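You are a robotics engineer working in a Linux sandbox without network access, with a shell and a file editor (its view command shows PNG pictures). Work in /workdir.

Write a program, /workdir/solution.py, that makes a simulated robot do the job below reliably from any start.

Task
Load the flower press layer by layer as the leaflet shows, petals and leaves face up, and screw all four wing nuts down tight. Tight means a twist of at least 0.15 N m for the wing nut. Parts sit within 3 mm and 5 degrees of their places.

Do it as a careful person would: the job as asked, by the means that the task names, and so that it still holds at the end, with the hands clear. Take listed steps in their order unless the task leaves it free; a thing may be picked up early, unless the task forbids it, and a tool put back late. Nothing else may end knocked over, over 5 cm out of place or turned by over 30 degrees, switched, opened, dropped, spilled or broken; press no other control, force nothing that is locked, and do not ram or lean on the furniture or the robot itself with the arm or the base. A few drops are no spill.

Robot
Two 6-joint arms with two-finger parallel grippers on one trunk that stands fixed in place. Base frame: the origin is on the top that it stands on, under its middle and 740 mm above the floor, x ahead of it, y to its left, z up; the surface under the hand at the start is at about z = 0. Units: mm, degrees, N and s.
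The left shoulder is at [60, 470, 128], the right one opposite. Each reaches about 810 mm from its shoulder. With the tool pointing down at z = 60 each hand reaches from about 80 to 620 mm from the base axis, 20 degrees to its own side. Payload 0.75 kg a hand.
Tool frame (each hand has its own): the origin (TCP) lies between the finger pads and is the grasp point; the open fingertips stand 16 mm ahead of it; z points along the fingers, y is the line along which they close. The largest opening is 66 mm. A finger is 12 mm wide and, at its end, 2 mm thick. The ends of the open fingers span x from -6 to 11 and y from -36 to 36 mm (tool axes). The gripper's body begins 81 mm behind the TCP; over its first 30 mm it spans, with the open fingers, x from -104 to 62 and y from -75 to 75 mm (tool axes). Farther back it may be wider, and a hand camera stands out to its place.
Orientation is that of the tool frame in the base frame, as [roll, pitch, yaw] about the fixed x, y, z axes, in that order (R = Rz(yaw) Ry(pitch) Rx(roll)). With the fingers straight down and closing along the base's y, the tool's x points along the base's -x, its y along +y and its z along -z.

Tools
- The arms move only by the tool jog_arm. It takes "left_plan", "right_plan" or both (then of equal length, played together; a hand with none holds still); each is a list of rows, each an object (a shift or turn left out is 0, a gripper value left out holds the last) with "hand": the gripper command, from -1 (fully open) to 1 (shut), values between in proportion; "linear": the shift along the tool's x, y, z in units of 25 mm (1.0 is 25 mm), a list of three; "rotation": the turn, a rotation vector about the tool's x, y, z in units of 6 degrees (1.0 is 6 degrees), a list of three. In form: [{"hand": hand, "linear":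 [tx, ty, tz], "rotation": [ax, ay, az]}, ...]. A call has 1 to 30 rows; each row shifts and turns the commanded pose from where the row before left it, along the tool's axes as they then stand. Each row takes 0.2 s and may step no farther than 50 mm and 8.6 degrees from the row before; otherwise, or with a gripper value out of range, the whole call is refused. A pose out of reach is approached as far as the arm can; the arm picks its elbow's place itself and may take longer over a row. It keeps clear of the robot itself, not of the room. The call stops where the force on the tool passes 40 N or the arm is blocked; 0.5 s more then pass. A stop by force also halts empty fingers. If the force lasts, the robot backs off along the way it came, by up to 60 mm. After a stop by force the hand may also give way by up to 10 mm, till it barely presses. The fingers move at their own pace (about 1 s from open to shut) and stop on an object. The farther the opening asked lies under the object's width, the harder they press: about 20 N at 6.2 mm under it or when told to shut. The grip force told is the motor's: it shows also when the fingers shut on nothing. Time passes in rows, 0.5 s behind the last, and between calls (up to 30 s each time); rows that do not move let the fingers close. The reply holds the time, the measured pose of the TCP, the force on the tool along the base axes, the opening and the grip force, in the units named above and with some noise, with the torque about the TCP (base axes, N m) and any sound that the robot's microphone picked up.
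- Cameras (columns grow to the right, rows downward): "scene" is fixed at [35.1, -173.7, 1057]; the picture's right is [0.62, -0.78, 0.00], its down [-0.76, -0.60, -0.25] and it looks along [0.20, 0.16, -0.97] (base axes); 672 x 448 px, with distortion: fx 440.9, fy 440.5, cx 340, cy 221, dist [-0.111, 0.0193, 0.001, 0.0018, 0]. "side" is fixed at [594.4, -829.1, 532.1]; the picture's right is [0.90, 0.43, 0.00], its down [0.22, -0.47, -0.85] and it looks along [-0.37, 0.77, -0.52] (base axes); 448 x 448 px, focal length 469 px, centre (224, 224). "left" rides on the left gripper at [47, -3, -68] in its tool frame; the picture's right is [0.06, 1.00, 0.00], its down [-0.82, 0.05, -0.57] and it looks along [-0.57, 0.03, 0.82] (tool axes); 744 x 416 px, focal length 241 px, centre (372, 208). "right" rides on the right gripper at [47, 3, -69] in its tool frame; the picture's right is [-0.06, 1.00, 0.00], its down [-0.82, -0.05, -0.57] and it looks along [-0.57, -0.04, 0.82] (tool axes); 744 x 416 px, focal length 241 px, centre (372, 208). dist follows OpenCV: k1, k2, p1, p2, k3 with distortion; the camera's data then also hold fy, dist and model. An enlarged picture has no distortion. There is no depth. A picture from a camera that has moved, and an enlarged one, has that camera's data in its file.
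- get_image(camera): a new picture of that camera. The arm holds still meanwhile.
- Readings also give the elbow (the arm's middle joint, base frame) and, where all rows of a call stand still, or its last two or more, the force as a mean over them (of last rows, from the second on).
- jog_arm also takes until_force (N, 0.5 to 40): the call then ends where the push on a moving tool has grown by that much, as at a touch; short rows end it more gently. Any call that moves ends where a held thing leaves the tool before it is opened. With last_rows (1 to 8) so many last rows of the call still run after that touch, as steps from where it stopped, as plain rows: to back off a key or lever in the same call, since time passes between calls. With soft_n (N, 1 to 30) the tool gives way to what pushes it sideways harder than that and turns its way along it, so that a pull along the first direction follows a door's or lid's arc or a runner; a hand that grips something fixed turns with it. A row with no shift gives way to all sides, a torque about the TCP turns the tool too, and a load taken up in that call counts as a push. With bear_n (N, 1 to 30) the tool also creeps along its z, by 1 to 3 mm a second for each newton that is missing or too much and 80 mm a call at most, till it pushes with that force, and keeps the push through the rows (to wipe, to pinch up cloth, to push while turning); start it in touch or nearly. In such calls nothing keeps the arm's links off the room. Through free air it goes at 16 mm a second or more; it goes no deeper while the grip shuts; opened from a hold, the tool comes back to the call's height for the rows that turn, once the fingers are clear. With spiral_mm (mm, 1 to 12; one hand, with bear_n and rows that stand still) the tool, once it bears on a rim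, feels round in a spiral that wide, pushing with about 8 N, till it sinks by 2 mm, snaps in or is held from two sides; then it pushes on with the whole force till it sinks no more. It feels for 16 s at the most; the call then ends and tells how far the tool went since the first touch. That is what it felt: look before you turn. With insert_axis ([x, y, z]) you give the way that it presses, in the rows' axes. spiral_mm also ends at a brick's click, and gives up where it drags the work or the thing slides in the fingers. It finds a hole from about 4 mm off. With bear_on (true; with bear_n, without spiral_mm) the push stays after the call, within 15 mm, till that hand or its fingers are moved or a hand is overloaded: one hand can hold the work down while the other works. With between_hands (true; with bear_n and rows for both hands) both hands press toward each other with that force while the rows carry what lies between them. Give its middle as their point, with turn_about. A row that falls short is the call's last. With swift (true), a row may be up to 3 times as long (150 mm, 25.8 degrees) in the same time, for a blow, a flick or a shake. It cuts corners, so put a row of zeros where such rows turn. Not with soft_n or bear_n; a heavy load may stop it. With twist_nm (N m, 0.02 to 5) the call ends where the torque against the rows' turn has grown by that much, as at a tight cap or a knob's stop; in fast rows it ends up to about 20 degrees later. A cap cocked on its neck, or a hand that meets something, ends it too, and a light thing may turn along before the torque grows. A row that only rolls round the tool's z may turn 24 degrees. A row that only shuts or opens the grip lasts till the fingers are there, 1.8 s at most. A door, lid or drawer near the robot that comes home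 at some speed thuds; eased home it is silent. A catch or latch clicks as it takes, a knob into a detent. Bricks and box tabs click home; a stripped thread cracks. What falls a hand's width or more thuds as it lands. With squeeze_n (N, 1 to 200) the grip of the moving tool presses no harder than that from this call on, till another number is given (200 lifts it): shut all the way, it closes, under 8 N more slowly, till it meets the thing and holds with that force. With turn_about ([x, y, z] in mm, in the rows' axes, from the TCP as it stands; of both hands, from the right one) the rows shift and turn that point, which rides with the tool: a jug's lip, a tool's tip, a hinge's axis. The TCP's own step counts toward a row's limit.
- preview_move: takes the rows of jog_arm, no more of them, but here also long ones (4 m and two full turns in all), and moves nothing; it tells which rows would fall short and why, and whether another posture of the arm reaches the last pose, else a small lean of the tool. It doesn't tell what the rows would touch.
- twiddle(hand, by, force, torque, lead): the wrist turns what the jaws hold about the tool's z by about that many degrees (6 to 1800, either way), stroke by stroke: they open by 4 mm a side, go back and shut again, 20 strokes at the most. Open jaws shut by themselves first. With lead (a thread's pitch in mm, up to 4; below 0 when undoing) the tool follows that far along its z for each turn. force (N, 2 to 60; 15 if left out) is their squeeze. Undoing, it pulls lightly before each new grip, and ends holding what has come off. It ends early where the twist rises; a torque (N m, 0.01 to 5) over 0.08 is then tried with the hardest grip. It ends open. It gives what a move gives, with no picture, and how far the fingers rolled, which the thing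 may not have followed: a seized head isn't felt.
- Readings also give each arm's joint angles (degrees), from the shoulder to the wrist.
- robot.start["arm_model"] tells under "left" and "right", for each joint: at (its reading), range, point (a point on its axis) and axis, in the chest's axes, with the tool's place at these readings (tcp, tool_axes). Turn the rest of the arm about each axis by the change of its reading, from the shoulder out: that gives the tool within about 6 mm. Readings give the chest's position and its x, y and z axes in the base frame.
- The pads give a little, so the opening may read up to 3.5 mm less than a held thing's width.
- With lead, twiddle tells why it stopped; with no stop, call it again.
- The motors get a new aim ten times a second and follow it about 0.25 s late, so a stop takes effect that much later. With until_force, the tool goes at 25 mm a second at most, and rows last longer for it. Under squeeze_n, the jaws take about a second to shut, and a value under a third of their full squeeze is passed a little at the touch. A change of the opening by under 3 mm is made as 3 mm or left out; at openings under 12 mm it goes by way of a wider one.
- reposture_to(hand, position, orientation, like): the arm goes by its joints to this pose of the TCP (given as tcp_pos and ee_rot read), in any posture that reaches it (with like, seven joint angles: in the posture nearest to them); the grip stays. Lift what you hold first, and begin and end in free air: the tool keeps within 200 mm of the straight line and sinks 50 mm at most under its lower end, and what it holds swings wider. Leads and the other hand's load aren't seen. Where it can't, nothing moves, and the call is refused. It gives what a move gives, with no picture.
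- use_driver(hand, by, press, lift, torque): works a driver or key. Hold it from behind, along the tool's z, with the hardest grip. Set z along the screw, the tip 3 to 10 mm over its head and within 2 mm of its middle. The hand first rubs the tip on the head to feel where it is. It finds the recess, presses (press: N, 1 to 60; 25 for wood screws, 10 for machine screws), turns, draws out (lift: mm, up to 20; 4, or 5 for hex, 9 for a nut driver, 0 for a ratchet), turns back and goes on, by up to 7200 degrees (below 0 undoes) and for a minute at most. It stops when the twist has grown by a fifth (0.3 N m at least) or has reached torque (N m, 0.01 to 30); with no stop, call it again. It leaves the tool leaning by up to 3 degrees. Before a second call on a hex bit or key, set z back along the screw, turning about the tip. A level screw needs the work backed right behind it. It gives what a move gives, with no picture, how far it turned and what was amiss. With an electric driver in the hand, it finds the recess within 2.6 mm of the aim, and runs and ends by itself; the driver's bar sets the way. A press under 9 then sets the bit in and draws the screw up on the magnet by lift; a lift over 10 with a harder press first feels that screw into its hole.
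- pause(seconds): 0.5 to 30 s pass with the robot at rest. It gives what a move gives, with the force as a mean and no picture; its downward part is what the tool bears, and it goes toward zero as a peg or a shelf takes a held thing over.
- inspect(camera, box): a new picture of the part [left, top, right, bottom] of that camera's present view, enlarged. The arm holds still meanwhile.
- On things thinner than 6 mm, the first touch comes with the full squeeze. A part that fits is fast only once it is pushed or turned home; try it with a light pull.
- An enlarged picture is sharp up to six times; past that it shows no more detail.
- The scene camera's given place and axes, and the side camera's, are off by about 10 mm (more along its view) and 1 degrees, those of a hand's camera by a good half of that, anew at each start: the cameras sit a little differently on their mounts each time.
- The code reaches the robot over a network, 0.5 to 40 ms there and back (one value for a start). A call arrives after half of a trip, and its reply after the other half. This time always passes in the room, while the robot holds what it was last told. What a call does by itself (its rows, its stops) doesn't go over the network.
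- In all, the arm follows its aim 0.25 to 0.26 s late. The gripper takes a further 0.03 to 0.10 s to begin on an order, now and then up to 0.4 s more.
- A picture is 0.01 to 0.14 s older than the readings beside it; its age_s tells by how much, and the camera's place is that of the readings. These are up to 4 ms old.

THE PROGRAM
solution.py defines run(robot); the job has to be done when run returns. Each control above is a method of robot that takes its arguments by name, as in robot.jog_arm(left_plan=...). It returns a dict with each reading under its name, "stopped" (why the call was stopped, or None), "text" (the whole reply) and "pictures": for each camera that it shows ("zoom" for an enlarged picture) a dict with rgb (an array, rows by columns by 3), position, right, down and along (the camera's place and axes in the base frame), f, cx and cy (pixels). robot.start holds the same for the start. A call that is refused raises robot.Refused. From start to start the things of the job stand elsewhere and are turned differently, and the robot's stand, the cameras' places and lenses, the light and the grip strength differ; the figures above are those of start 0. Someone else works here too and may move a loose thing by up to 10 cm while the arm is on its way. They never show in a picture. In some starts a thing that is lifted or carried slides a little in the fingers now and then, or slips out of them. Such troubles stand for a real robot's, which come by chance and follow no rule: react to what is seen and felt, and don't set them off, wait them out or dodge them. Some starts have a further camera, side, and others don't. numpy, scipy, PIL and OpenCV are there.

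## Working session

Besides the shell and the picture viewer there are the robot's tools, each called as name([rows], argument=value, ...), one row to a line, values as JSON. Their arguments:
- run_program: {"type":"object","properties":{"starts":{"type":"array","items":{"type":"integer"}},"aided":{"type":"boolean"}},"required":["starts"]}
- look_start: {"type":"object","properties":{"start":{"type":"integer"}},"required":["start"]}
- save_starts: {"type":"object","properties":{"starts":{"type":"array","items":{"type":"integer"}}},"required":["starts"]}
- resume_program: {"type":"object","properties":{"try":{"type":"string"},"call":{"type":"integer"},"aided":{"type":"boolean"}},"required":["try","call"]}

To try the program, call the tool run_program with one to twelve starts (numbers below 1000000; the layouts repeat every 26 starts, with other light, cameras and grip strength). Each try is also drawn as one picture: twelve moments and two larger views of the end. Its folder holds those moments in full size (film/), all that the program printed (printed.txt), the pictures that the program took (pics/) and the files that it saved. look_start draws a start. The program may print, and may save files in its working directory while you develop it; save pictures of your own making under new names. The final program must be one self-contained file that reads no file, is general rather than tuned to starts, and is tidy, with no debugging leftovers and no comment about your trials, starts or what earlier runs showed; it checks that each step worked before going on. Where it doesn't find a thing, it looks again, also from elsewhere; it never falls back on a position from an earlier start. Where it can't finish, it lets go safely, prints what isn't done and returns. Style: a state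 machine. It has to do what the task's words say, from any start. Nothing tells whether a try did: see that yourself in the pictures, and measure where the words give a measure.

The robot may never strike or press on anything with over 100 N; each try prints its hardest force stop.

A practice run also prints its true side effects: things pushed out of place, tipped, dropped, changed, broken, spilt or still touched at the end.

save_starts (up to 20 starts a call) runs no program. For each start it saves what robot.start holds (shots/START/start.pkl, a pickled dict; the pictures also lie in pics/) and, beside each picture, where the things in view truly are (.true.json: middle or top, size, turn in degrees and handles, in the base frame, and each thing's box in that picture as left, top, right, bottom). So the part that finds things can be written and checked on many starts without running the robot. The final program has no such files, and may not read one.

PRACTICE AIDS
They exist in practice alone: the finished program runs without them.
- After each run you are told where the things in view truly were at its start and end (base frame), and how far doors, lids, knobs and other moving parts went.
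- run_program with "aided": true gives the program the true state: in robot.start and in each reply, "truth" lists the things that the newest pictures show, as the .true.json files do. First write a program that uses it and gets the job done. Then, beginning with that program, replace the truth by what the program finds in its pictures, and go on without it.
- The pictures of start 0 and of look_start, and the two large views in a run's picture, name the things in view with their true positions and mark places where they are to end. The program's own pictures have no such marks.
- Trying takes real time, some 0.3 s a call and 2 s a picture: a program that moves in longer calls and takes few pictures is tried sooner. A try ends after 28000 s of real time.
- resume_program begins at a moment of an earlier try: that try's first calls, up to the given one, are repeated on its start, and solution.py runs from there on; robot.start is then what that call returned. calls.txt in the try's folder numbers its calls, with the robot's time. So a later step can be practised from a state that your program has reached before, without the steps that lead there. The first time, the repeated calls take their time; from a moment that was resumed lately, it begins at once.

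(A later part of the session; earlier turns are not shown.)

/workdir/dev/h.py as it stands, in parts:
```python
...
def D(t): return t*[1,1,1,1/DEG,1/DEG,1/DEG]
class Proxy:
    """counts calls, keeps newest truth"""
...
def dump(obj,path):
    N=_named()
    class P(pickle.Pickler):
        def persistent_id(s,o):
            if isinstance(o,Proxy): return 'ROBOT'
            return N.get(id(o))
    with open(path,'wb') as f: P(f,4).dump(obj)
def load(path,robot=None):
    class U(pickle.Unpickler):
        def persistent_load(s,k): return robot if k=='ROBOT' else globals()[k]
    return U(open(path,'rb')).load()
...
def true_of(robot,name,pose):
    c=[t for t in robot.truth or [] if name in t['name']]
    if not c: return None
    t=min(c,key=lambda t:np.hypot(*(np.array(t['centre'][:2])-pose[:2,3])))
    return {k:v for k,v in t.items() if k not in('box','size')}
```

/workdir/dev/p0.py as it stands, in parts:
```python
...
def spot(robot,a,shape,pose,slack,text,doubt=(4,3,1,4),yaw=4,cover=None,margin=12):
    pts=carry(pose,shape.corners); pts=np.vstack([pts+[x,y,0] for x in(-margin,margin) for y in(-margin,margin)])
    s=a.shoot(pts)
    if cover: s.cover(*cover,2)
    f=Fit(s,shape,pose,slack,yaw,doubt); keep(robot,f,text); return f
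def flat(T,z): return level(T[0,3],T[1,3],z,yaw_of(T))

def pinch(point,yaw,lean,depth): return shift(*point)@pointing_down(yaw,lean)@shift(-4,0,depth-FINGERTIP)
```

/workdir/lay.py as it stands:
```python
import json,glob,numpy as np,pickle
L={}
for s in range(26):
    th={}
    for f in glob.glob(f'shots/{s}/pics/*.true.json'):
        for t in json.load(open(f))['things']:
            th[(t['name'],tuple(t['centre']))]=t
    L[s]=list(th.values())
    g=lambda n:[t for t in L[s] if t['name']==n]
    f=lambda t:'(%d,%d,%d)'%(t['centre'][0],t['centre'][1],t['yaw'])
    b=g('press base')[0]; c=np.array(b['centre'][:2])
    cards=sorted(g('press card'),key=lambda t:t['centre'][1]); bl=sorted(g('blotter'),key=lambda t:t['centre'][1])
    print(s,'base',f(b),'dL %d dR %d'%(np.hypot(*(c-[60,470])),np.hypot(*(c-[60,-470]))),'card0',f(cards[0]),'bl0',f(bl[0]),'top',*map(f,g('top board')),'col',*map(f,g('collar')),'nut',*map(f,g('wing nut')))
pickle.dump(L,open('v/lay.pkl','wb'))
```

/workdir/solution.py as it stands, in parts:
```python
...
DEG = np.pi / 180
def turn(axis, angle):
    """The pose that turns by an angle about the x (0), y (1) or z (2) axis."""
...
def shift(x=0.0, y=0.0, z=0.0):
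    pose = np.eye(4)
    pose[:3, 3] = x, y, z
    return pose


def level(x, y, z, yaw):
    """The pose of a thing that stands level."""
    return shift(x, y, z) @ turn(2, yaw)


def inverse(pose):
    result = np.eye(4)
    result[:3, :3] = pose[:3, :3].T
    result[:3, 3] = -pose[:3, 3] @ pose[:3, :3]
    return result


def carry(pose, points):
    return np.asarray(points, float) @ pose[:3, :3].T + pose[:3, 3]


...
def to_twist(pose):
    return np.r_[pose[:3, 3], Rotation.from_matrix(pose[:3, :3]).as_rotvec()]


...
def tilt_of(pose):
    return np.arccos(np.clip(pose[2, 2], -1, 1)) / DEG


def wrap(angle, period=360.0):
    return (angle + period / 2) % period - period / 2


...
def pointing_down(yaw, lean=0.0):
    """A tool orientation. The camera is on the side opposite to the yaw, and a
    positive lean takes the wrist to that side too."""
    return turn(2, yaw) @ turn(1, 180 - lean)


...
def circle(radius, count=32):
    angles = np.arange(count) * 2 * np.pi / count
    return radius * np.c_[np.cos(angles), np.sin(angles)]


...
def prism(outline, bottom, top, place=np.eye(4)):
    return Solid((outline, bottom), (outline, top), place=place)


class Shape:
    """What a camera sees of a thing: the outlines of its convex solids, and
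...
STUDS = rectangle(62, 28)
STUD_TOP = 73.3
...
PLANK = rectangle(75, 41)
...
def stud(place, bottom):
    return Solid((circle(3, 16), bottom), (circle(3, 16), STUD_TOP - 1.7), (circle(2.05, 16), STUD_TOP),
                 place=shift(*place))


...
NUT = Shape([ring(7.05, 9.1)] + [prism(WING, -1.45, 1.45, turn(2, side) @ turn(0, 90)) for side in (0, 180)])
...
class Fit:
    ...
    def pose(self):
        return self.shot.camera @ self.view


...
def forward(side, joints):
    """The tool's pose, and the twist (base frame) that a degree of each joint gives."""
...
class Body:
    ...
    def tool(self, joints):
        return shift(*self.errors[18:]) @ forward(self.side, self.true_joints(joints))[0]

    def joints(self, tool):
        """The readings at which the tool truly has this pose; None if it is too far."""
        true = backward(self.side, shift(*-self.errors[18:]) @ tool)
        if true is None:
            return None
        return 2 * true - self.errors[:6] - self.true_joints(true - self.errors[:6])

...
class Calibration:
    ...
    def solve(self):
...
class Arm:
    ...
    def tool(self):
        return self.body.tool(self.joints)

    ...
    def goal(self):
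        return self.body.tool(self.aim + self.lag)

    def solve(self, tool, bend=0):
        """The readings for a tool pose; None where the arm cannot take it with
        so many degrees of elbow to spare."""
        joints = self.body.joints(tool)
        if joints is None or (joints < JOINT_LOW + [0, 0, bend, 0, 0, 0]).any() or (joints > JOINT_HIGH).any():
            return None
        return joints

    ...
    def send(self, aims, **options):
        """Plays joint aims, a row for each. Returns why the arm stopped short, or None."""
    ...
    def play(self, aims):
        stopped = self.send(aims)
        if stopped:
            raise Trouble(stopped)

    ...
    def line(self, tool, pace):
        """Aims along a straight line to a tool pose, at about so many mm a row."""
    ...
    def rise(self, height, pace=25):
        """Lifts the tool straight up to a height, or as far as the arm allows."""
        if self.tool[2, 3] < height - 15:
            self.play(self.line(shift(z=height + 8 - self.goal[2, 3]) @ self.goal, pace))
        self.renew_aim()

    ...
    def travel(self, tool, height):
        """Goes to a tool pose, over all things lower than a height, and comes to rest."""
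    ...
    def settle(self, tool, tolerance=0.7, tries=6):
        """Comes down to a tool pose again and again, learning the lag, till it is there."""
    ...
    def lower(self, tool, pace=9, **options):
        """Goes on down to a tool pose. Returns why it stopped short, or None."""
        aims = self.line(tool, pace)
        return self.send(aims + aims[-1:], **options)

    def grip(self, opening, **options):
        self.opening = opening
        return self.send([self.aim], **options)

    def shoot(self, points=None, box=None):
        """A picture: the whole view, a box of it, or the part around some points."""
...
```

```bash
cd /workdir; for f in p0 p1 p2 p3 p4 c2; do echo "## $f"; cat dev/$f.py; done; python3 lay.py
```

```text
## p0
def restore(robot):
    d=pickle.load(open('/workdir/runs/016_start9/data.pkl','rb'))
    arms={s:Arm(robot,s) for s in('left','right')}
    for h,a in arms.items(): a.body.errors=d['bodies'][h]['errors']; a.body.given_mount=d['bodies'][h]['given_mount']
    return arms,d['place']
def loaded(h):
    if h<=BASE_TOP+.1: return BASE
    return Shape(BASE.solids,[(PLANK,BASE_TOP)],[prism(SHEET*[1.01,1.03],BASE_TOP,h)])
def spot(robot,a,shape,pose,slack,text,doubt=(4,3,1,4),yaw=4,cover=None,margin=12):
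    pts=carry(pose,shape.corners); pts=np.vstack([pts+[x,y,0] for x in(-margin,margin) for y in(-margin,margin)])
    s=a.shoot(pts)
    if cover: s.cover(*cover,2)
    f=Fit(s,shape,pose,slack,yaw,doubt); keep(robot,f,text); return f
def flat(T,z): return level(T[0,3],T[1,3],z,yaw_of(T))

def pinch(point,yaw,lean,depth): return shift(*point)@pointing_down(yaw,lean)@shift(-4,0,depth-FINGERTIP)
## p1
def restore(robot):
    d=pickle.load(open('/workdir/runs/016_start9/data.pkl','rb'))
    arms={s:Arm(robot,s) for s in('left','right')}
    for h,a in arms.items(): a.body.errors=d['bodies'][h]['errors']; a.body.given_mount=d['bodies'][h]['given_mount']
    return arms,d['place']
def loaded(h):
    if h<=BASE_TOP+.1: return BASE
    return Shape(BASE.solids,[(PLANK,BASE_TOP)],[prism(SHEET*[1.01,1.03],BASE_TOP,h)])
def spot(robot,a,shape,pose,slack,text,doubt=(4,3,1,4),yaw=4,cover=None,margin=12):
    pts=carry(pose,shape.corners); pts=np.vstack([pts+[x,y,0] for x in(-margin,margin) for y in(-margin,margin)])
    s=a.shoot(pts)
    if cover: s.cover(*cover,2)
    f=Fit(s,shape,pose,slack,yaw,doubt); keep(robot,f,text); return f
def flat(T,z): return level(T[0,3],T[1,3],z,yaw_of(T))

def pinch(point,yaw,lean,depth): return shift(*point)@pointing_down(yaw,lean)@shift(-4,0,depth-FINGERTIP)
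def run(robot):
    robot=Proxy(robot,71); arms,B=restore(robot); a=arms['left']
    S=[(3,237,100,7),(2,398,215,7),(3,224,189,8),(2,372,393,10),(3,211,278,10),(2,411,125,10),(3,198,367,7),(5,385,304,8)]
    h=BASE_TOP; lean=-22
    def over(z): return flat(B,z)@pinch((0,0,0),0,lean,3.5)
    print(a.solve(over(90)),a.solve(over(25)))
    a.travel(over(100),130)
    for k,(t,x,y,yaw) in enumerate(S):
        f=spot(robot,a,loaded(h),B,4,'base',(3,2,.7,2),2); B=f.pose
        sh=sheet(t); P=level(x,y,16,yaw+(0 if x<300 else 180)); G=pinch((0,0,t/2),0,lean,3.5)
        if a.solve(P@G) is None: P=P@turn(2,180)
        print(a.solve(P@G))
        a.travel(shift(z=60)@P@G,125)
        f=spot(robot,a,sh,P,10,'high'); P=flat(f.pose,f.pose[2,3])
        for i in range(4):
            a.settle(shift(z=16)@P@G,1.0); f=spot(robot,a,sh,P,2,'low',(2,2,1,2),2); P=flat(f.pose,f.pose[2,3])
            e=carry(inverse(P),a.tool[:3,3])-G[:3,3]; print('   off',e)
            if abs(e[1])<1.2: break
        a.lower(P@G); print('   at',carry(inverse(P),a.tool[:3,3])-G[:3,3])
        a.grip(0,squeeze_n=5); print('   gap',a.gap)
        H=inverse(a.tool)@P
        a.travel(over(STUD_TOP+28),120)
        for i in range(3):
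            f=spot(robot,a,sh,a.tool@H,3,'held',(2,1.5,2,2),2); H=inverse(a.tool)@f.pose; print('   H',D(to_twist(G@H)))
            goal=flat(B,B[2,3]+STUD_TOP+8)
            e=D(to_twist(inverse(goal)@f.pose)); print('   miss',e)
            if i and abs(e[0])+abs(e[1])+.6*abs(e[5])<1.3: break
            a.settle(goal@inverse(H),.6)
        a.lower(goal@shift(z=-18)@inverse(H)); print('   in',D(to_twist(inverse(goal)@a.tool@H)),a.force)
        f=spot(robot,a,sh,a.tool@H,3,'in',(2,1.5,2,2),2); print('   H',D(to_twist(G@inverse(a.tool)@f.pose)))
        tip=carry(inverse(H),[[-1,0,FINGERTIP],[8.8,0,FINGERTIP]])[:,2].min()
        a.lower(goal@shift(z=-(STUD_TOP+8)+h+max(0,-tip)+1.5)@inverse(H)); print('   down',D(to_twist(inverse(goal)@a.tool@H))+[0,0,STUD_TOP+8-h,0,0,0],'tip',tip,a.force)
        a.grip(66); a.rise(110); a.travel(over(100),100)
        f=spot(robot,a,sh,B@shift(z=h),3,'laid',(2,1,1,2),2); print('   rel',D(to_twist(inverse(B@shift(z=h))@f.pose)),robot.t); h+=t
        dump(dict(arms=arms,B=B,h=h),f'state_{robot.n}.pkl')
    a.travel(shift(290,520,260)@pointing_down(0),200); dump(dict(arms=arms,B=B,h=h),f'state_{robot.n}.pkl'); print(robot.n)
## p2

def run(robot):
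    robot=Proxy(robot,300); st=load('/workdir/runs/018_start9/state_300.pkl',robot); arms,B,h=st['arms'],st['B'],st['h']; a=arms['right']
    lean=-12; G=pinch((0,0,27),90,lean,7)
    for k in (0,180):
        print(k,a.solve(flat(B,81)@turn(2,k)@G))
    B=min((B@turn(2,k) for k in(0,180) if a.solve(flat(B,81)@turn(2,k)@G) is not None),key=lambda B:a.solve(flat(B,81)@G)[1])
    a.travel(flat(B,95)@G,140)
    f=spot(robot,a,loaded(h),B,6,'base',(3,2,.7,2),2); B=f.pose
    f=spot(robot,a,loaded(h),B,2,'base',(3,2,.7,2),2); B=f.pose
    P=level(456,-251,0,-74)
    P=min((P@turn(2,k) for k in(0,180) if a.solve(P@turn(2,k)@G) is not None),key=lambda P:abs(a.solve(P@G)[5])); print(a.solve(P@G))
    a.travel(shift(z=70)@P@G,125)
    f=spot(robot,a,BOARD,P,10,'high'); P=flat(f.pose,f.pose[2,3])
    for i in range(4):
        a.settle(shift(z=24)@P@G,1.0); f=spot(robot,a,BOARD,P,2,'low',(2,2,1,2),2); P=flat(f.pose,f.pose[2,3])
        e=carry(inverse(P),a.tool[:3,3])-G[:3,3]; print('   off',e)
        if np.hypot(*e[:2])<1.2: break
    a.lower(P@G); print('   at',carry(inverse(P),a.tool[:3,3])-G[:3,3])
    a.grip(0,squeeze_n=200); print('   gap',a.gap)
    H=inverse(a.tool)@P
    a.travel(flat(B,STUD_TOP+28)@G,135)
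    for i in range(4):
        f=spot(robot,a,BOARD,a.tool@H,3,'held',(2,1.5,2,2),2); H=inverse(a.tool)@f.pose; print('   H',D(to_twist(G@H)))
        goal=flat(B,B[2,3]+STUD_TOP+7)
        e=D(to_twist(inverse(goal)@f.pose)); print('   miss',e)
        if i and np.hypot(e[0],e[1])+1.2*abs(e[5])<.8: break
        a.settle(goal@inverse(H),.5)
    a.lower(goal@shift(z=-17)@inverse(H),4); print('   in',D(to_twist(inverse(goal)@a.tool@H)),a.force)
    f=spot(robot,a,BOARD,a.tool@H,3,'in',(2,1.5,2,2),2); print('   H',D(to_twist(G@inverse(a.tool)@f.pose)))
    a.lower(goal@shift(z=-(STUD_TOP+7)+h-2)@inverse(H),5); print('   down',D(to_twist(inverse(goal)@a.tool@H))+[0,0,STUD_TOP+7-h,0,0,0],a.force)
    a.grip(50); a.rise(130)
    f=spot(robot,a,BOARD,B@shift(z=h),3,'laid',(2,2,1,2),2); print('   rel',D(to_twist(inverse(B@shift(z=h))@f.pose)),robot.t,true_of(robot,'top',f.pose))
    dump(dict(arms=arms,B=B,h=h),f'state_{robot.n}.pkl')
    TOP=h+BOARD_THICKNESS
    for (x,y),su in zip([(96,-283),(418,23),(269,-362),(485,-392)],STUDS):
        S=carry(B,[*su,0]); best=None
        yaw=np.degrees(np.arctan2(y+470,x-60))
        G=pinch((0,0,4.5),0,0 if np.hypot(x-60,y+470)<540 else 18,3); P=level(x,y,0,yaw)
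        if x<120: P=level(x,y,0,180)
        a.grip(40); print(a.solve(P@G))
        a.travel(shift(z=60)@P@G,125)
        f=spot(robot,a,COLLAR,P,14,'high',(4,2,.5,.1),0,margin=25); P=level(*f.pose[:2,3],0,yaw_of(P))
        for i in range(4):
            a.settle(shift(z=18)@P@G,1.0); f=spot(robot,a,COLLAR,P,3,'low',(2,2,.5,.1),0); P=level(*f.pose[:3,3],yaw_of(P))
            e=carry(inverse(P),a.tool[:3,3])-G[:3,3]; print('   off',e)
            if np.hypot(*e[:2])<1.2: break
        a.lower(P@G); print('   at',carry(inverse(P),a.tool[:3,3])-G[:3,3],a.force)
        a.grip(0,squeeze_n=12); print('   gap',a.gap)
        H=inverse(a.tool)@P
        yaw=np.degrees(np.arctan2(S[1]+470,S[0]-60))
        a.travel(level(*S[:2],STUD_TOP+35,yaw)@G,125)
        f=spot(robot,a,COLLAR,a.tool@H,3,'held',(2,2,3,.1),0); H=inverse(a.tool)@f.pose; print('   H',D(to_twist(G@H)))
        ST=Shape([stud((0,0),TOP)],[(circle(4),TOP)])
        f=spot(robot,a,ST,level(*S,0),4,'stud',(2,1,.2,.1),0,cover=(COLLAR,a.tool@H),margin=20); print('   stud',f.pose[:3,3]-S); S=f.pose[:3,3]
        goal=level(*S[:2],S[2]+STUD_TOP+7,yaw)
        a.settle(goal@inverse(H),.7); print('   miss',D(to_twist(inverse(goal)@a.tool@H)))
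        a.shoot(box=[272,104,472,216])
        a.lower(goal@shift(z=TOP+2-STUD_TOP-7)@inverse(H),5); print('   down',D(to_twist(inverse(goal)@a.tool@H))+[0,0,STUD_TOP+7-TOP,0,0,0],a.force)
        a.grip(34); a.rise(110)
        f=spot(robot,a,Shape(COLLAR.solids,COLLAR.rims,[prism(circle(3.2),0,STUD_TOP-TOP)]),level(*S[:2],S[2]+TOP,0),3,'laid',(2,2,.5,.1),0); print('   rel',f.pose[:3,3]-S,robot.t,true_of(robot,'collar',f.pose))
        dump(dict(arms=arms,B=B,h=h),f'state_{robot.n}.pkl')
    a.travel(shift(250,-300,160)@pointing_down(0),140); dump(dict(arms=arms,B=B,h=h),f'state_{robot.n}.pkl'); print(robot.n)
## p3
def lying(x,y,heading): return level(x,y,7.05,heading)@turn(2,90)@turn(0,90)
def heading_of(T): return np.degrees(np.arctan2(T[1,2],T[0,2]))
def press(h):
    TOP=h+12.5
    return Shape([prism(PLANK,h,TOP)]+[stud(p,TOP) for p in STUDS],[(PLANK,TOP)])
def run(robot):
    robot=Proxy(robot,339); st=load('/workdir/runs/020_start9/state_339.pkl',robot); arms,B,h=st['arms'],st['B'],st['h']-1; a=arms['right']
    TOP=h+12.5
    for (x,y),su in zip([(96,-283),(418,23),(269,-362),(485,-392)],STUDS):
        S=carry(B,[*su,0]); best=None
        yaw=np.degrees(np.arctan2(y+470,x-60))
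        G=pinch((0,0,4.5),0,0 if np.hypot(x-60,y+470)<540 else 20,3); P=level(x,y,0,yaw)
        if x<120: P=level(x,y,0,180)
        a.grip(40); print(a.solve(P@G))
        a.travel(shift(z=60)@P@G,125)
        f=spot(robot,a,COLLAR,P,14,'high',(4,2,.5,.1),0,margin=25); P=level(*f.pose[:2,3],0,yaw_of(P))
        for i in range(2):
            a.settle(shift(z=18)@P@G,1.0); print('   settled',a.tool[:3,3]-(P@G)[:3,3],a.joints,a.lag); f=spot(robot,a,COLLAR,P,3,'low',(2,2,.5,.1),0); print('   shot',a.tool[:3,3]-(P@G)[:3,3],a.joints); P=level(*f.pose[:3,3],yaw_of(P))
            e=carry(inverse(P),a.tool[:3,3])-G[:3,3]; print('   off',e)
            if np.hypot(*e[:2])<1.2: break
        a.lower(P@G); print('   at',carry(inverse(P),a.tool[:3,3])-G[:3,3],a.force)
        a.grip(0,squeeze_n=12); print('   gap',a.gap)
        H=inverse(a.tool)@P
        yaw=np.degrees(np.arctan2(S[1]+470,S[0]-60))
        a.travel(level(*S[:2],STUD_TOP+35,yaw)@G,125)
        f=spot(robot,a,COLLAR,a.tool@H,3,'held',(2,2,3,.1),0); H=inverse(a.tool)@f.pose; print('   H',D(to_twist(G@H)))
        f=spot(robot,a,press(h),B,3,'press',(2,1,.3,1),1,cover=(COLLAR,a.tool@H),margin=20); print('   stud',carry(f.pose,[*su,STUD_TOP])-S); S=carry(f.pose,[*su,STUD_TOP])-[0,0,STUD_TOP]
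        goal=level(*S[:2],S[2]+STUD_TOP+7,yaw)
        a.settle(goal@inverse(H),.7); print('   miss',D(to_twist(inverse(goal)@a.tool@H)))
        a.shoot(box=[272,104,472,216])
        a.lower(goal@shift(z=TOP+4-STUD_TOP-7)@inverse(H),5); print('   down',D(to_twist(inverse(goal)@a.tool@H))+[0,0,STUD_TOP+7-TOP,0,0,0],a.force)
        a.grip(34); a.rise(110)
        f=spot(robot,a,COLLAR,level(*S[:2],S[2]+TOP,0),3,'laid',(2,2,.5,.1),0); print('   rel',f.pose[:3,3]-S,robot.t,true_of(robot,'collar',f.pose))
        dump(dict(arms=arms,B=B,h=h),f'state_{robot.n}.pkl')
    # nut
    hd=-144; N=lying(229-9.5*np.cos(hd*DEG),-280-9.5*np.sin(hd*DEG),hd)
    def G(N,lean): return pinch(carry(N,[0,0,13.5]),heading_of(N),lean,3.5)
    a.grip(52); print(a.solve(G(N,-30)))
    a.travel(shift(z=60)@G(N,-30),125)
    f=spot(robot,a,NUT,N,12,'nut_high',(4,2,3,5),8,margin=25); N=f.pose
    a.settle(shift(z=20)@G(N,-30),1); f=spot(robot,a,NUT,N,3,'nut_low',(2,2,3,3),3); N=f.pose
    a.settle(shift(z=20)@G(N,-30),1)
    a.lower(G(N,-30)); print('   at',a.tool[:3,3]-G(N,-30)[:3,3],a.force); a.grip(0,squeeze_n=12); print('   gap',a.gap)
    H=inverse(a.tool)@N; a.rise(100)
    f=spot(robot,a,NUT,a.tool@H,3,'nut_held',(2,2,5,3),3); H=inverse(a.tool)@f.pose
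    dump(dict(arms=arms,B=B,h=h,H=H),f'state_{robot.n}.pkl')
    T=pinch((300,-330,20),25,40,3.5); low=carry(T@H,NUT.corners)[:,2].min(); T=shift(z=1-low)@T; print(tilt_of(T@H),a.solve(T))
    a.travel(shift(z=40)@T,100); a.settle(shift(z=15)@T,2); a.lower(T); print('   at',a.tool[:3,3]-T[:3,3],a.force); U=flat(a.tool@H,0)
    a.shoot(); a.grip(52); a.shoot(); a.rise(90)
    a.travel(pinch((*U[:2,3],60),25,-10,3),90)
    f=spot(robot,a,NUT,U,8,'nut_up',(4,2,.5,8),12,margin=20); print(true_of(robot,'nut',f.pose))
    dump(dict(arms=arms,B=B,h=h,U=f.pose),f'state_{robot.n}.pkl'); a.grip(52); dump(dict(arms=arms,B=B,h=h,U=f.pose),f'state_{robot.n}.pkl'); print(robot.n)
## p4
def lying(x,y,heading): return level(x,y,7.05,heading)@turn(2,90)@turn(0,90)
def heading_of(T): return np.degrees(np.arctan2(T[1,2],T[0,2]))
def truth_nut(robot,a,N):
    a.shoot(box=[200,0,544,200]); t=true_of(robot,'nut',N); print('   truth',t); hd=t['yaw']-90
    return lying(t['centre'][0]-9.5*np.cos(hd*DEG),t['centre'][1]-9.5*np.sin(hd*DEG),hd)
def run(robot):
    robot=Proxy(robot,447); st=load('/workdir/runs/021_start9/state_447.pkl',robot); arms,B,h=st['arms'],st['B'],st['h']; a=arms['right']
    for k,e in pickle.load(open('/workdir/v/cal9.pkl','rb')).items(): arms[k].body.errors=e
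    a.grip(52)
    hd=-144; N=lying(235,-270.5,hd)
    def G(N,lean,flip=0): return pinch(carry(N,[0,0,14]),heading_of(N)+flip,lean,4)
    def pick(N,lean,flip):
        a.travel(shift(z=60)@G(N,lean,flip),100); print(a.joints)
        f=spot(robot,a,NUT,N,8,'nut_high',(4,2,3,5),8,margin=25); N=f.pose
        a.settle(shift(z=20)@G(N,lean,flip),1); f=spot(robot,a,NUT,N,3,'nut_low',(2,2,3,3),3); N=f.pose
        a.lower(G(N,lean,flip)); print('   at',a.tool[:3,3]-G(N,lean,flip)[:3,3],a.force); a.grip(0,squeeze_n=12); print('   gap',a.gap)
        H=inverse(a.tool)@N
        f=spot(robot,a,NUT,a.tool@H,3,'nut_gripped',(2,2,5,3),3); print('   dH',D(to_twist(inverse(a.tool@H)@f.pose)))
        a.rise(60,12)
        f=spot(robot,a,NUT,a.tool@H,3,'nut_held',(2,2,5,3),3); print('   dH',D(to_twist(inverse(a.tool@H)@f.pose)),a.gap); return inverse(a.tool)@f.pose
    def put(T,H):
        low=carry(T@H,NUT.corners)[:,2].min(); T=shift(z=.5-low)@T; print(tilt_of(T@H),a.solve(T))
        a.travel(shift(z=40)@T,70); a.settle(shift(z=15)@T,2); a.lower(T); print('   at',a.tool[:3,3]-T[:3,3],a.force); U=a.tool@H
        f=spot(robot,a,NUT,U,3,'nut_down',(2,2,5,3),3)
        a.grip(52); a.shoot(); a.rise(90); return U
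    for k in range(4):
        try:
            H=pick(N,0,180 if abs(wrap(heading_of(N)-30))>90 else 0); T=pinch((380,-400,10),102,0,4)
            if abs(wrap(heading_of(T@H)+78))>90: T=pinch((380,-400,10),-78,0,4)
            N=put(T,H); N=lying(*N[:2,3],heading_of(N))
            H=pick(N,-30,0)
            U=flat(put(pinch((380,-400,20),-78,40,4),H),0); break
        except Trouble as e:
            print('trouble',e); N=a.tool; a.grip(52); a.travel(pinch((*N[:2,3],100),0,-15,3),100); N=truth_nut(robot,a,N)
    a.travel(pinch((*U[:2,3],60),-78,0,3),90)
    f=spot(robot,a,NUT,U,8,'nut_up',(4,2,.5,8),12,margin=20); print(true_of(robot,'nut',f.pose))
    a.grip(52); dump(dict(arms=arms,B=B,h=h,U=f.pose),f'state_{robot.n}.pkl'); print(robot.n)
## c2
def lying(x,y,heading,roll=0): return level(x,y,7.05,heading)@turn(2,90)@turn(0,90)@turn(2,roll)
def heading_of(T): return np.degrees(np.arctan2(T[1,2],T[0,2]))
def roll_of(T): return np.degrees(np.arcsin(T[2,0]))
def strain(q):
    if q is None: return 1e9
    lo=np.array([-170,-40,62,-60,38,-150]); hi=np.array([170,50,146,60,108,150])
    return np.maximum(np.maximum(lo-q,q-hi),0).sum()
def safe(T):
    P=carry(T,[(x,y,z) for x in(-104,62) for y in(-75,75) for z in(-81,-200)]+[(0,0,16)])
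    return P[:,0].max()<530 and (np.hypot(P[:,0],P[:,1]).min()>90 and P[:,0].min()>40 or P[:,1].max()<-250 or P[:,1].min()>250)
def best_view(a,pt,dist):
    C=[(strain(a.solve(T))*2+abs(lean-4)+abs(yaw)*.25+abs(d-dist)*.2,i,T) for i,(yaw,lean,d) in enumerate(itertools.product(range(-90,91,15),range(-20,41,6),(dist,dist-50))) for T in [a.viewpoint(np.array(pt),yaw,lean,d)] if safe(T) and T[2,3]>150]
    return min(C)[2]
def calibrate(robot,a,cal,out):
    for k in range(7):
        B=cal.places[0]; c=carry(B,[0,0,30]); best=None
        for yaw,lean,d in itertools.product(range(-180,180,30),(-10,5,20,35),(230,320,420)):
            T=a.viewpoint(c,yaw,lean,d); q=a.solve(T,8)
            if q is None or T[2,3]<130 or abs(q[3])>70 or q[2]>150 or q[4]<28 or not safe(T): continue
            if k==0: gain=-d-abs(yaw)*3-abs(lean-5)*3
            else:
                cam,J=a.body.camera_slopes(q); i=21*cal.bodies.index(a.body); Jf=np.zeros((6,len(cal.covariance))); Jf[:,i:i+21]=adjoint(inverse(B))@J; Jf[[0,1,5],-3+np.arange(3)]=-1
                N=np.diag([.3*d/230]*3+[.1*DEG*d/230]*3)**2; gain=np.linalg.slogdet(np.eye(6)+np.linalg.solve(N,Jf@cal.covariance@Jf.T))[1]
            if best is None or gain>best[0]: best=gain,T,(yaw,lean,d)
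        if best is None: print('no view'); return
        a.travel(best[1],130); m=35 if k<2 else 12
        s=a.shoot(carry(B,np.vstack([at_height(rectangle(75+m,41+m),0),at_height(STUDS,80)])))
        if k<2: f=Fit(s,BASE,B,30,8,(20,10,4,8),True); f=Fit(s,BASE,f.pose,4,2,(20,10,4,8))
        else: f=Fit(s,BASE,B,6,2,(6,4,1.5,2))
        f.side=a.side; out['base'].append(f)
        if f.score>.75: cal.add(a.body,f,True)
def run(robot):
    robot=Proxy(robot); allt={}
    def note():
        for t in robot.truth or []: allt[(t['name'],round(t['centre'][0]/8),round(t['centre'][1]/8))]=t
    note()
    arms={s:Arm(robot,s) for s in('left','right')}; cal=Calibration([a.body for a in arms.values()]); out={'survey':[],'finger':[],'base':[]}
    t=[x for x in allt.values() if x['name']=='press base'][0]; cal.new_place(level(*t['centre'][:2],0,t['yaw']))
    def park(a): a.travel(shift(290,(470 if a.side=='left' else -520),260)@pointing_down(0),200)
    park(arms['right'])
    for a in arms.values():
        a.grip(40); s=a.shoot(box=[272,104,472,216]); s.clear[3:-3,3:-3]=1
        f=Fit(s,fingers(a.gap),a.tool,10,0,(8,8,.6,.6)); f=Fit(s,fingers(a.gap),f.pose,2,0,(8,8,.6,.6)); out['finger'].append(f)
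        if f.score>.8: cal.add(a.body,f,False)
        a.grip(66)
        pts=[(200,130),(400,130),(400,330),(200,330)] if a.side=='left' else [(110,-330),(280,-400),(450,-400),(450,-170),(280,-170),(110,-130),(250,50),(440,20)]
        for p in pts:
            a.travel(best_view(a,(*p,0),400),200)
            s=a.shoot(box=[186,0,558,208]); s.side=a.side; out['survey'].append(s); note()
        if a.side=='right' or apart(cal.places[0],SHOULDERS['left'])<640: calibrate(robot,a,cal,out)
        if a.side=='left': park(a)
    print([round(float(f.score),2) for f in out['finger']+out['base']],np.round(cal.misfits))
    for f in out['finger']+out['base']: f.shot.colours=None; f.edges=None
    for s in out['survey']: s.colours=None
    a.grip(52)
    dump(dict(out,arms=arms,cal=cal,truth=list(allt.values())),f'data_{robot.n}.pkl')
    nuts=[]
    for t in allt.values():
        if t['name']=='wing nut':
            hd=t['yaw']-90; nuts.append(lying(t['centre'][0]-9.5*np.cos(hd*DEG),t['centre'][1]-9.5*np.sin(hd*DEG),hd))
    def G(N,lean,flip=0):
        T=pinch(carry(N,[0,0,14]),heading_of(N)+flip,lean,4); low=carry(T,[(-1,0,16),(8.8,0,16)])[:,2].min(); return shift(z=.8-low)@T
    big=[t['centre'] for t in allt.values() if t['name'] in('press base','top board')]
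    trial=0
    for N in nuts:
        if min(apart(N,b) for b in big)<130 or not 270<apart(N,SHOULDERS['right'])<480: continue
        for sq,lean in [(3,0),(3,-30),(6,-30),(12,-30),(12,0),(20,0)]:
            if trial>=8: break
            fl=min((0,180),key=lambda fl:strain(a.solve(G(N,lean,fl))))
            if strain(a.solve(G(N,lean,fl)))>10 or not safe(G(N,lean,fl)) or (lean and min(apart(carry(G(N,lean,fl),[-104,0,-81]),b) for b in big)<150): continue
            trial+=1
            try:
                a.travel(shift(z=60)@G(N,lean,fl),100)
                f=max((Fit(s,NUT,lying(*N[:2,3],heading_of(N),r),10,8,(4,2,3,5)) for s in [a.shoot(carry(N,np.array(list(itertools.product((-40,40),(-7,7),(-25,45))))))] for r in(-15,0,15)),key=lambda f:f.score); N=f.pose
                if f.score<.6: print('not seen',f.score); break
                a.settle(shift(z=20)@G(N,lean,fl),1); s=a.shoot(carry(N,NUT.corners)*1); f=Fit(s,NUT,N,3,3,(2,1,3,3)); N=f.pose
                a.lower(G(N,lean,fl)); at=a.tool[:3,3]-G(N,lean,fl)[:3,3]; a.grip(0,squeeze_n=sq)
                H=inverse(a.tool)@N; log=f'sq{sq} lean{lean} fl{fl} roll0 {roll_of(N):.0f} at{at.round(1)} gap{a.gap}'; t0=robot.t
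                T=a.goal
                for dz in(12,22,10,22,10,0):
                    a.play(a.line(shift(z=dz)@T,6))
                    f=Fit(a.shoot(carry(a.tool@H,NUT.corners)),NUT,a.tool@H,3,3,(2,2,6,3)); H=inverse(a.tool)@f.pose
                    log+=f' | {f.score:.1f} r{roll_of(f.pose):.0f} t{tilt_of(f.pose):.0f} z{carry(H,[0,0,14])[2]:.1f}'
                N=f.pose; print(log,'ok',round(robot.t-t0)); a.grip(52); a.rise(80)
            except Trouble as e:
                print(log,'LOST',str(e)[:50]); a.grip(52); a.rise(80); a.shoot(); t=true_of(robot,'nut',N)
                if t is None or t['tilt']<60: break
                hd=t['yaw']-90; N=lying(t['centre'][0]-9.5*np.cos(hd*DEG),t['centre'][1]-9.5*np.sin(hd*DEG),hd)
0 base (299,-99,-4) dL 617 dR 441 card0 (181,56,9) bl0 (354,88,12) top (465,-259,-82) col (464,-47,-123) (186,-185,-80) (292,-318,-16) (274,-276,-7) nut (129,-61,88) (191,-244,-99)
1 base (395,-29,19) dL 601 dR 553 card0 (262,114,1) bl0 (438,122,4) top (453,-173,-6) col (196,-58,78) (225,-109,68) (334,-150,116) (200,-364,-113) nut (178,-125,-161) (335,-209,-30)
2 base (304,70,-169) dL 468 dR 592 card0 (243,240,-8) bl0 (418,219,-5) top (425,-143,145) col (187,-258,115) (476,-27,87) (328,-366,156) (70,-188,-84) nut (113,-12,-163) (287,-109,163)
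3 base (374,-107,107) dL 656 dR 479 card0 (187,94,-10) bl0 (361,68,-7) top (453,-347,162) col (488,-90,101) (276,-132,-32) (167,-192,78) (148,-149,5) nut (213,-257,65) (261,-193,161)
4 base (336,77,159) dL 480 dR 612 card0 (256,234,1) bl0 (431,242,4) top (448,-100,106) col (162,166,-81) (282,-87,96) (87,-199,-6) (364,-218,-79) nut (73,-39,-145) (308,-129,87)
5 base (443,-244,3) dL 810 dR 444 card0 (193,207,-16) bl0 (363,162,-13) top (429,-409,-156) col (417,-157,-44) (274,35,-128) (350,2,-132) (293,-238,154) nut (415,-94,150) (273,-196,-178)
6 base (371,-27,15) dL 586 dR 541 card0 (229,104,2) bl0 (404,113,5) top (439,-248,-90) col (132,-317,70) (192,-63,-10) (201,-5,81) (441,-400,180) nut (293,-255,98) (246,-254,28)
7 base (127,-61,102) dL 535 dR 414 card0 (252,125,2) bl0 (427,136,5) top (435,-305,-127) col (270,-387,34) (265,-440,-133) (305,-120,145) (455,-117,174) nut (151,-217,41) (233,-246,21)
8 base (286,-48,-14) dL 565 dR 478 card0 (259,142,0) bl0 (435,147,3) top (541,-328,137) col (479,22,-23) (396,-289,-84) (244,-176,137) (367,-250,50) nut (303,-144,99) (277,-239,60)
9 base (279,-42,86) dL 556 dR 480 card0 (237,100,7) bl0 (411,125,10) top (456,-251,-74) col (96,-283,150) (418,23,-57) (269,-362,-107) (485,-392,99) nut (438,-73,159) (339,-213,-79)
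10 base (274,-53,-107) dL 565 dR 468 card0 (210,119,-8) bl0 (385,98,-5) top (443,-118,-102) col (380,10,-108) (353,-450,-6) (279,-475,55) (202,-186,173) nut (341,-198,6) (92,-240,119)
11 base (315,-25,-155) dL 556 dR 512 card0 (250,118,-2) bl0 (426,115,1) top (362,-203,65) col (463,-370,-141) (458,-73,53) (90,-251,3) nut (142,-170,21) (209,-254,7) (345,-362,-157)
12 base (313,31,121) dL 506 dR 561 card0 (254,213,-5) bl0 (430,201,-2) top (385,-265,-29) col (104,-349,179) (284,-117,112) (80,-145,129) (207,-230,131) nut (88,-11,-42) (338,-152,141)
13 base (397,-59,164) dL 627 dR 531 card0 (261,88,10) bl0 (433,122,13) top (438,-250,-116) col (212,-357,136) (335,-410,166) (226,-42,50) (328,-205,118) nut (185,-139,11) (258,-204,60)
14 base (301,-51,-112) dL 574 dR 483 card0 (205,131,-8) bl0 (380,111,-5) top (402,-330,-105) col (303,-375,-157) (481,-34,-109) (151,-105,-70) (215,-477,21) nut (243,-187,20) (326,-212,167)
15 base (411,-154,95) dL 715 dR 472 card0 (200,48,-5) bl0 (375,38,-2) top (475,-406,-98) col (333,-262,67) (128,-277,-75) (487,-159,-147) (273,-32,-78) nut (324,-187,-16) (225,-261,178)
16 base (325,-49,70) dL 582 dR 497 card0 (266,115,-1) bl0 (442,117,2) top (374,-422,-18) col (146,-57,-56) (180,-252,-67) (203,25,160) (265,-174,-85) nut (381,-192,165) (75,-217,14)
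17 base (427,-51,-68) dL 637 dR 557 card0 (204,122,-7) bl0 (379,105,-4) top (430,-461,-96) col (483,-262,148) (212,-46,177) (311,-133,-142) (245,-307,-69) nut (393,-180,13) (222,-173,158)
18 base (326,-38,-154) dL 573 dR 507 card0 (190,132,-13) bl0 (362,98,-10) top (437,-308,-88) col (312,-327,-71) (447,-69,69) (386,-169,-97) (446,-140,172) nut (140,-199,72) (309,-384,-78)
19 base (367,-22,-10) dL 579 dR 543 card0 (215,93,1) bl0 (390,101,4) top (269,-514,21) col (118,-262,-98) (220,-202,78) (204,-348,-107) (247,-110,80) nut (263,-163,-164) (188,-258,-148)
20 base (249,58,-128) dL 453 dR 560 card0 (224,233,-10) bl0 (398,208,-7) top (459,-231,-177) col (431,-123,-130) (174,-165,-40) (508,-67,-105) (412,-77,77) nut (298,-150,-25) (300,-201,-23)
21 base (236,-39,-147) dL 538 dR 465 card0 (255,149,-5) bl0 (431,139,-2) top (438,-192,-82) col (229,-239,49) (291,69,68) (326,-291,174) (355,-210,-121) nut (235,-143,7) (208,-324,-50)
22 base (315,-135,98) dL 656 dR 421 card0 (184,19,-7) bl0 (360,3,-4) top (400,-334,109) col (410,-75,53) (282,-439,118) (284,-301,148) (441,-165,-4) nut (179,-80,-156) (154,-215,166)
23 base (431,-151,-119) dL 723 dR 489 card0 (226,128,-6) bl0 (401,113,-3) top (398,-323,159) col (282,-121,152) (374,35,-56) (359,-499,147) (126,-295,161) nut (226,-114,29) (171,-140,4)
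24 base (330,-45,-90) dL 581 dR 503 card0 (204,113,-6) bl0 (379,99,-3) top (458,-266,1) col (192,-35,-50) (230,25,100) (395,-152,-147) (242,-125,34) nut (238,-72,-124) (269,-218,-146)
25 base (395,65,9) dL 525 dR 631 card0 (252,230,-3) bl0 (428,226,0) top (404,-238,172) col (265,-396,28) (454,-100,102) (248,37,-106) (501,-66,-14) nut (221,-48,108) (314,-53,129)
```

View /workdir/start0/pics/000_scene.png

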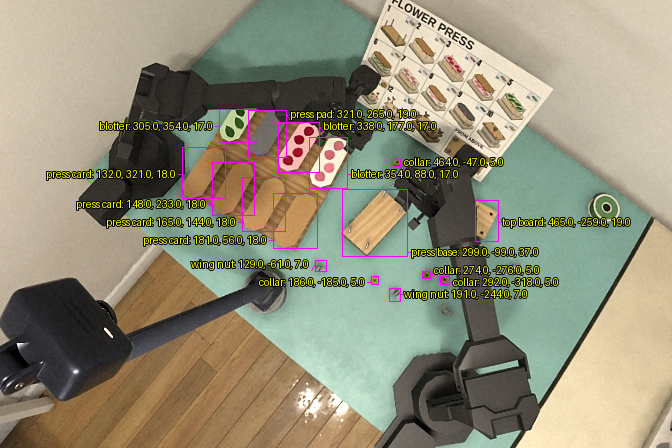

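View /workdir/start0/pics/000_side.png

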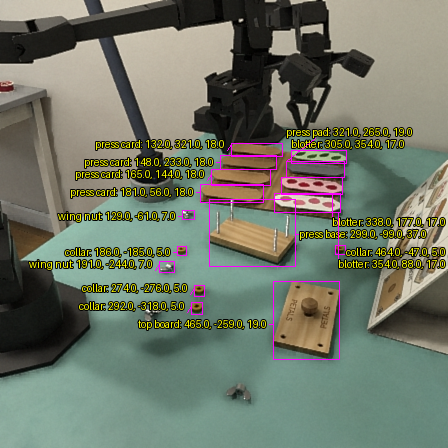

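```bash
cd /workdir; cat > dev/n0.py <<'EOF'
def lying(x,y,heading,roll=0): return level(x,y,7.05,heading)@turn(2,90)@turn(0,90)@turn(2,roll)
def heading_of(T): return np.degrees(np.arctan2(T[1,2],T[0,2]))
def roll_of(T): return np.degrees(np.arcsin(T[2,0]))
def strain(q):
    if q is None: return 1e9
    lo=np.array([-170,-40,62,-60,38,-150]); hi=np.array([170,50,146,60,108,150])
    return np.maximum(np.maximum(lo-q,q-hi),0).sum()
def truth_nut(robot,a,N):
    a.shoot(box=[200,0,544,200]); t=true_of(robot,'nut',N); print('   truth',t); hd=t['yaw']-90
    if t['tilt']<30: return level(*t['centre'][:2],0,t['yaw'])
    return lying(t['centre'][0]-9.5*np.cos(hd*DEG),t['centre'][1]-9.5*np.sin(hd*DEG),hd)
def GL(N,lean,flip=0,low=.8):
    T=pointing_down(heading_of(N)+flip,lean); c=4+lean/14
    T=shift(*carry(N,[0,0,14]))@T@shift(-c,0,-10)
    z=carry(T,[(-1,0,16),(8.8,0,16)])[:,2].min()
    return T@shift(z=(z-low-(N[2,3]-7.05)*0)/np.cos(lean*DEG))
def nutfit(robot,a,N,slack,text,doubt=(2,2,5,3),yaw=3,margin=12):
    return spot(robot,a,NUT,N,slack,text,doubt,yaw,margin=margin)
def pick(robot,a,N,lean,flip,sq):
    a.grip(50); a.travel(shift(z=50)@GL(N,lean,flip),100); print('  pick',lean,a.joints)
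    N=nutfit(robot,a,N,8,'nut_high',(4,1,5,5),8,25).pose
    for i in range(2):
        a.settle(shift(z=18)@GL(N,lean,flip),.8); N=nutfit(robot,a,N,3,'nut_low',(2,1,4,3)).pose
    a.lower(GL(N,lean,flip),6); print('   at',a.tool[:3,3]-GL(N,lean,flip)[:3,3],'roll %.0f'%roll_of(N)); a.grip(0,squeeze_n=sq)
    H=inverse(a.tool)@N
    f=nutfit(robot,a,a.tool@H,3,'nut_gripped'); print('   gap',a.gap,'roll %.0f'%roll_of(f.pose),carry(inverse(a.tool)@f.pose,[0,0,14]))
    a.rise(45,10)
    f=nutfit(robot,a,a.tool@H,3,'nut_held'); print('   gap',a.gap,'roll %.0f'%roll_of(f.pose),carry(inverse(a.tool)@f.pose,[0,0,14])); return inverse(a.tool)@f.pose
def put(robot,a,T,H):
    low=carry(T@H,NUT.corners)[:,2].min(); T=shift(z=.5-low)@T; print('  put',tilt_of(T@H),a.solve(T))
    a.travel(shift(z=30)@T,45); H=inverse(a.tool)@nutfit(robot,a,a.tool@H,3,'nut_over').pose
    T=shift(z=.5-carry(T@H,NUT.corners)[:,2].min())@T
    a.settle(shift(z=15)@T,2); a.lower(T,6); print('   at',a.tool[:3,3]-T[:3,3],a.force); U=a.tool@H
    nutfit(robot,a,U,3,'nut_down')
    a.grip(46); a.shoot(); a.play(a.line(a.goal@shift(z=-30),15)); a.rise(70); return U
EOF
cat > dev/n1.py <<'EOF'
def run(robot):
    robot=Proxy(robot,447); st=load('/workdir/runs/021_start9/state_447.pkl',robot); arms,B,h=st['arms'],st['B'],st['h']; a=arms['right']
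    for k,e in pickle.load(open('/workdir/v/cal9.pkl','rb')).items(): arms[k].body.errors=e
    a.grip(52)
    N=lying(235,-270.5,-144)
    for k in range(5):
        try:
            if tilt_of(N)<30: U=N; break
            if abs(wrap(heading_of(N)+78))>25:
                H=pick(robot,a,N,0,0 if strain(a.solve(GL(N,0,0)))<=strain(a.solve(GL(N,0,180))) else 180,6); T=pinch((380,-400,10),102,0,4)
                if abs(wrap(heading_of(T@H)+78))>90: T=pinch((380,-400,10),-78,0,4)
                N=put(robot,a,T,H); N=lying(*N[:2,3],heading_of(N))
            H=pick(robot,a,N,-28,0,6)
            U=flat(put(robot,a,pinch((380,-400,20),-78,42,4),H),0)
            a.travel(pinch((*U[:2,3],60),-78,0,3),90); N=truth_nut(robot,a,U)
        except Trouble as e:
            print('trouble',e); N=a.tool; a.grip(52); a.travel(pinch((*N[:2,3],100),0,-15,3),100); N=truth_nut(robot,a,N)
    f=nutfit(robot,a,N,8,'nut_up',(4,2,.5,8),12,20); print(true_of(robot,'nut',f.pose))
    a.grip(52); dump(dict(arms=arms,B=B,h=h,U=f.pose),f'state_{robot.n}.pkl'); print(robot.n)
EOF
cat src/[a-e]_*.py dev/h.py dev/p0.py dev/n0.py dev/n1.py > solution.py; python3 -c "import solution"
```

```text
(no output)
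```

resume_program(try="021_start9", call=447, aided=true)

```text
start 9: the program ran to its end; ended at 901 s after 66 calls; force stops 0; side effects: none; picture: runs/025_start9/film.png
truly, at the start (base frame, mm): press base middle [279.0, -42.0, 37.0], turned 86.0 degrees; press card middle [237.0, 100.0, 18.0], turned 7.0 degrees; blotter middle [398.0, 215.0, 17.0], turned 7.0 degrees; press card middle [224.0, 189.0, 18.0], turned 8.0 degrees; blotter middle [372.0, 393.0, 17.0], turned 10.0 degrees; press card middle [211.0, 278.0, 18.0], turned 10.0 degrees; blotter middle [411.0, 125.0, 17.0], turned 10.0 degrees; press card middle [198.0, 367.0, 18.0], turned 7.0 degrees; press pad middle [385.0, 304.0, 19.0], turned 8.0 degrees; top board middle [456.0, -251.0, 19.0], turned -74.0 degrees; collar middle [96.0, -283.0, 5.0], turned 150.0 degrees; collar middle [418.0, 23.0, 5.0], turned -57.0 degrees; collar middle [269.0, -362.0, 5.0], turned -107.0 degrees; collar middle [485.0, -392.0, 5.0], turned 99.0 degrees; wing nut middle [438.0, -73.0, 7.0], turned 159.0 degrees; wing nut middle [339.0, -213.0, 7.0], turned -79.0 degrees
truly, at the end (base frame, mm): press base middle [279.0, -44.0, 37.0], turned 87.0 degrees; press card middle [277.0, -43.0, 23.0], turned 86.0 degrees; press card middle [278.0, -44.0, 28.0], turned 87.0 degrees; top board middle [279.0, -44.0, 63.0], turned 87.0 degrees; collar middle [310.0, 16.0, 61.0], turned 34.0 degrees; collar middle [254.0, 20.0, 61.0], turned -38.0 degrees; collar middle [237.0, -101.0, 65.0], turned -105.0 degrees; collar middle [303.0, -107.0, 61.0], turned 146.0 degrees; wing nut middle [438.0, -73.0, 7.0], turned 159.0 degrees; wing nut middle [339.0, -213.0, 7.0], turned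 -79.0 degrees; wing nut middle [379.0, -400.0, 10.0], turned -3.0 degrees; wing nut middle [49.0, -300.0, 7.0], turned -100.0 degrees; ribbon reel middle [700.0, -545.0, 14.0], turned 110.0 degrees; slat board middle [305.0, 246.0, 8.0], turned -82.0 degrees; leaflet middle [646.0, -72.0, 133.0], turned -87.0 degrees
  pick 0 [ 49.93 -12.37 131.9   -3.23  58.28   9.93]
  [452] nut_high s=0.71 n=119 (236.6 -270.7 7.3 y-52.1 t88.7)
  [456] nut_low s=0.92 n=210 (235.6 -270.9 6.8 y-53.2 t90.4)
  [459] nut_low s=0.92 n=212 (235.7 -270.9 6.8 y-53.4 t90.6)
   at [-1.16 -0.45  0.03] roll 1
  [462] nut_gripped s=0.93 n=179 (236.6 -272.0 7.4 y-50.6 t90.2)
   gap 32.1 roll -6 [2.48 0.36 9.08]
  [464] nut_held s=0.92 n=178 (231.9 -274.1 33.6 y-50.4 t88.4)
   gap 31.9 roll -6 [2.48 0.38 8.98]
  put 89.92722087227135 [ 14.     9.18 122.55  -3.88  49.18 -91.49]
  [467] nut_over s=0.96 n=202 (379.6 -378.9 57.1 y17.2 t92.7)
   at [0.53 1.34 0.02] [1.6 0.6 5.9]
  [472] nut_down s=0.93 n=203 (376.1 -383.7 8.1 y17.3 t90.4)
  pick -28 [ -3.27   7.3  114.96  26.28  70.71  51.77]
  [482] nut_high s=0.69 n=136 (377.1 -383.6 6.3 y16.8 t93.5)
  [487] nut_low s=0.80 n=224 (377.0 -383.5 7.2 y17.2 t93.5)
  [491] nut_low s=0.83 n=234 (377.2 -383.5 8.1 y17.0 t93.8)
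   at [-0.17  0.18  1.  ] roll 1
  [494] nut_gripped s=0.75 n=187 (377.2 -383.2 8.6 y18.8 t93.7)
   gap 31.9 roll 3 [ 1.58  0.21 10.65]
  [496] nut_held s=0.79 n=173 (370.3 -383.5 33.7 y19.6 t94.3)
   gap 31.7 roll -1 [ 1.44  0.24 11.22]
  put 23.622732075808948 [ 36.13  19.3  117.7  -45.04  69.74 135.08]
  [498] nut_over s=0.76 n=248 (377.1 -391.5 44.6 y12.3 t27.4)
   at [-0.45 -0.01 -0.2 ] [0.4 2.1 5.3]
  [503] nut_down s=0.80 n=248 (378.3 -395.6 3.2 y11.3 t25.1)
   truth {'name': 'wing nut', 'centre': [379.0, -400.0, 10.0], 'yaw': -3.0, 'tilt': 0, 'foot_top_z': [0.0, 19.0]}
  [512] nut_up s=0.88 n=174 (378.4 -396.0 0.3 y-2.5 t0.2)
{'name': 'wing nut', 'centre': [379.0, -400.0, 10.0], 'yaw': -3.0, 'tilt': 0, 'foot_top_z': [0.0, 19.0]}
513
```

```bash
cd /workdir; cat > dev/n2.py <<'EOF'
def press(TOP): return Shape([prism(PLANK,TOP-12.5,TOP)]+[stud(p,TOP+9) for p in STUDS],[(PLANK,TOP)])
def run(robot):
    robot=Proxy(robot,513); st=load('/workdir/runs/025_start9/state_513.pkl',robot); arms,B,U=st['arms'],st['B'],st['U']; a=arms['right']
    G=pointing_down(90)@shift(-1,0,0); G[2,3]=17.5
    U=min((flat(U,0)@turn(2,k) for k in(0,180)),key=lambda U:strain(a.solve(U@G)))
    a.grip(46); a.travel(shift(z=50)@U@G,80)
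    for i in range(2):
        a.settle(shift(z=26)@U@G,.8); f=nutfit(robot,a,U,4,'up',(2,1,.5,3)); U=flat(f.pose,0)
    a.lower(U@G,6); print('at',carry(inverse(U),a.tool[:3,3])); a.grip(0,squeeze_n=12)
    H=inverse(a.tool)@U
    S=carry(B,[62,-28,0]); print(S)
    def over(z,j6):
        T=min((level(*S[:2],z,y)@inverse(H) for y in range(0,360,5)),key=lambda T:abs(a.body.joints(T)[5]-j6)); return T
    a.travel(over(STUD_TOP+40,-90),130)
    f=nutfit(robot,a,a.tool@H,3,'held',(2,2,3,3)); H=inverse(a.tool)@f.pose; print(D(to_twist(G@H)),a.gap)
    ST=Shape([stud((0,0),65.5)],[(circle(2.05,16),STUD_TOP),(circle(8.65),65.5),(circle(4.5),65.5)])
    for z in(30,14):
        a.settle(over(STUD_TOP+z,-90),.7)
        f=spot(robot,a,ST,level(*S,0),4,'stud',(2,1,.2,.1),0,cover=(NUT,a.tool@H),margin=16); S=f.pose[:3,3]
    T=over(S[2]+STUD_TOP+6,-90); a.settle(T,.4); print('miss',carry(a.tool@H,[0,0,0])-S, tilt_of(a.tool@H))
    a.shoot(box=[272,104,472,216])
    def rep(t): print(t,'nut',(carry(a.tool@H,[0,0,0])-S),'j6 %.1f'%a.joints[5],'lag',a.joints-a.aim,'F',a.force,'T',a.torque,'gap',a.gap)
    rep('above')
    a.lower(shift(z=-10)@T,3); rep('down'); a.shoot(box=[272,104,472,216])
    s=1 if forward('right',a.joints)[1][5,5]<0 else -1; print('sense',s)
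    dump(dict(arms=arms,B=B,S=S,H=H),f'state_{robot.n}.pkl')
    for k in range(3):
        print(a.send([a.aim+[0,0,0,0,0,s*60]])); rep('turn')
    f=nutfit(robot,a,a.tool@H,3,'turned',(2,2,3,3)); print(true_of(robot,'nut',f.pose))
    a.grip(44); rep('open')
    f=nutfit(robot,a,a.tool@H,3,'opened',(2,2,3,3)); print(true_of(robot,'nut',f.pose))
    dump(dict(arms=arms,B=B,S=S,H=H),f'state_{robot.n}.pkl'); print(robot.n)
EOF
cat src/[a-e]_*.py dev/h.py dev/p0.py dev/n0.py dev/n2.py > solution.py; python3 -c "import solution"
```

```text
(no output)
```

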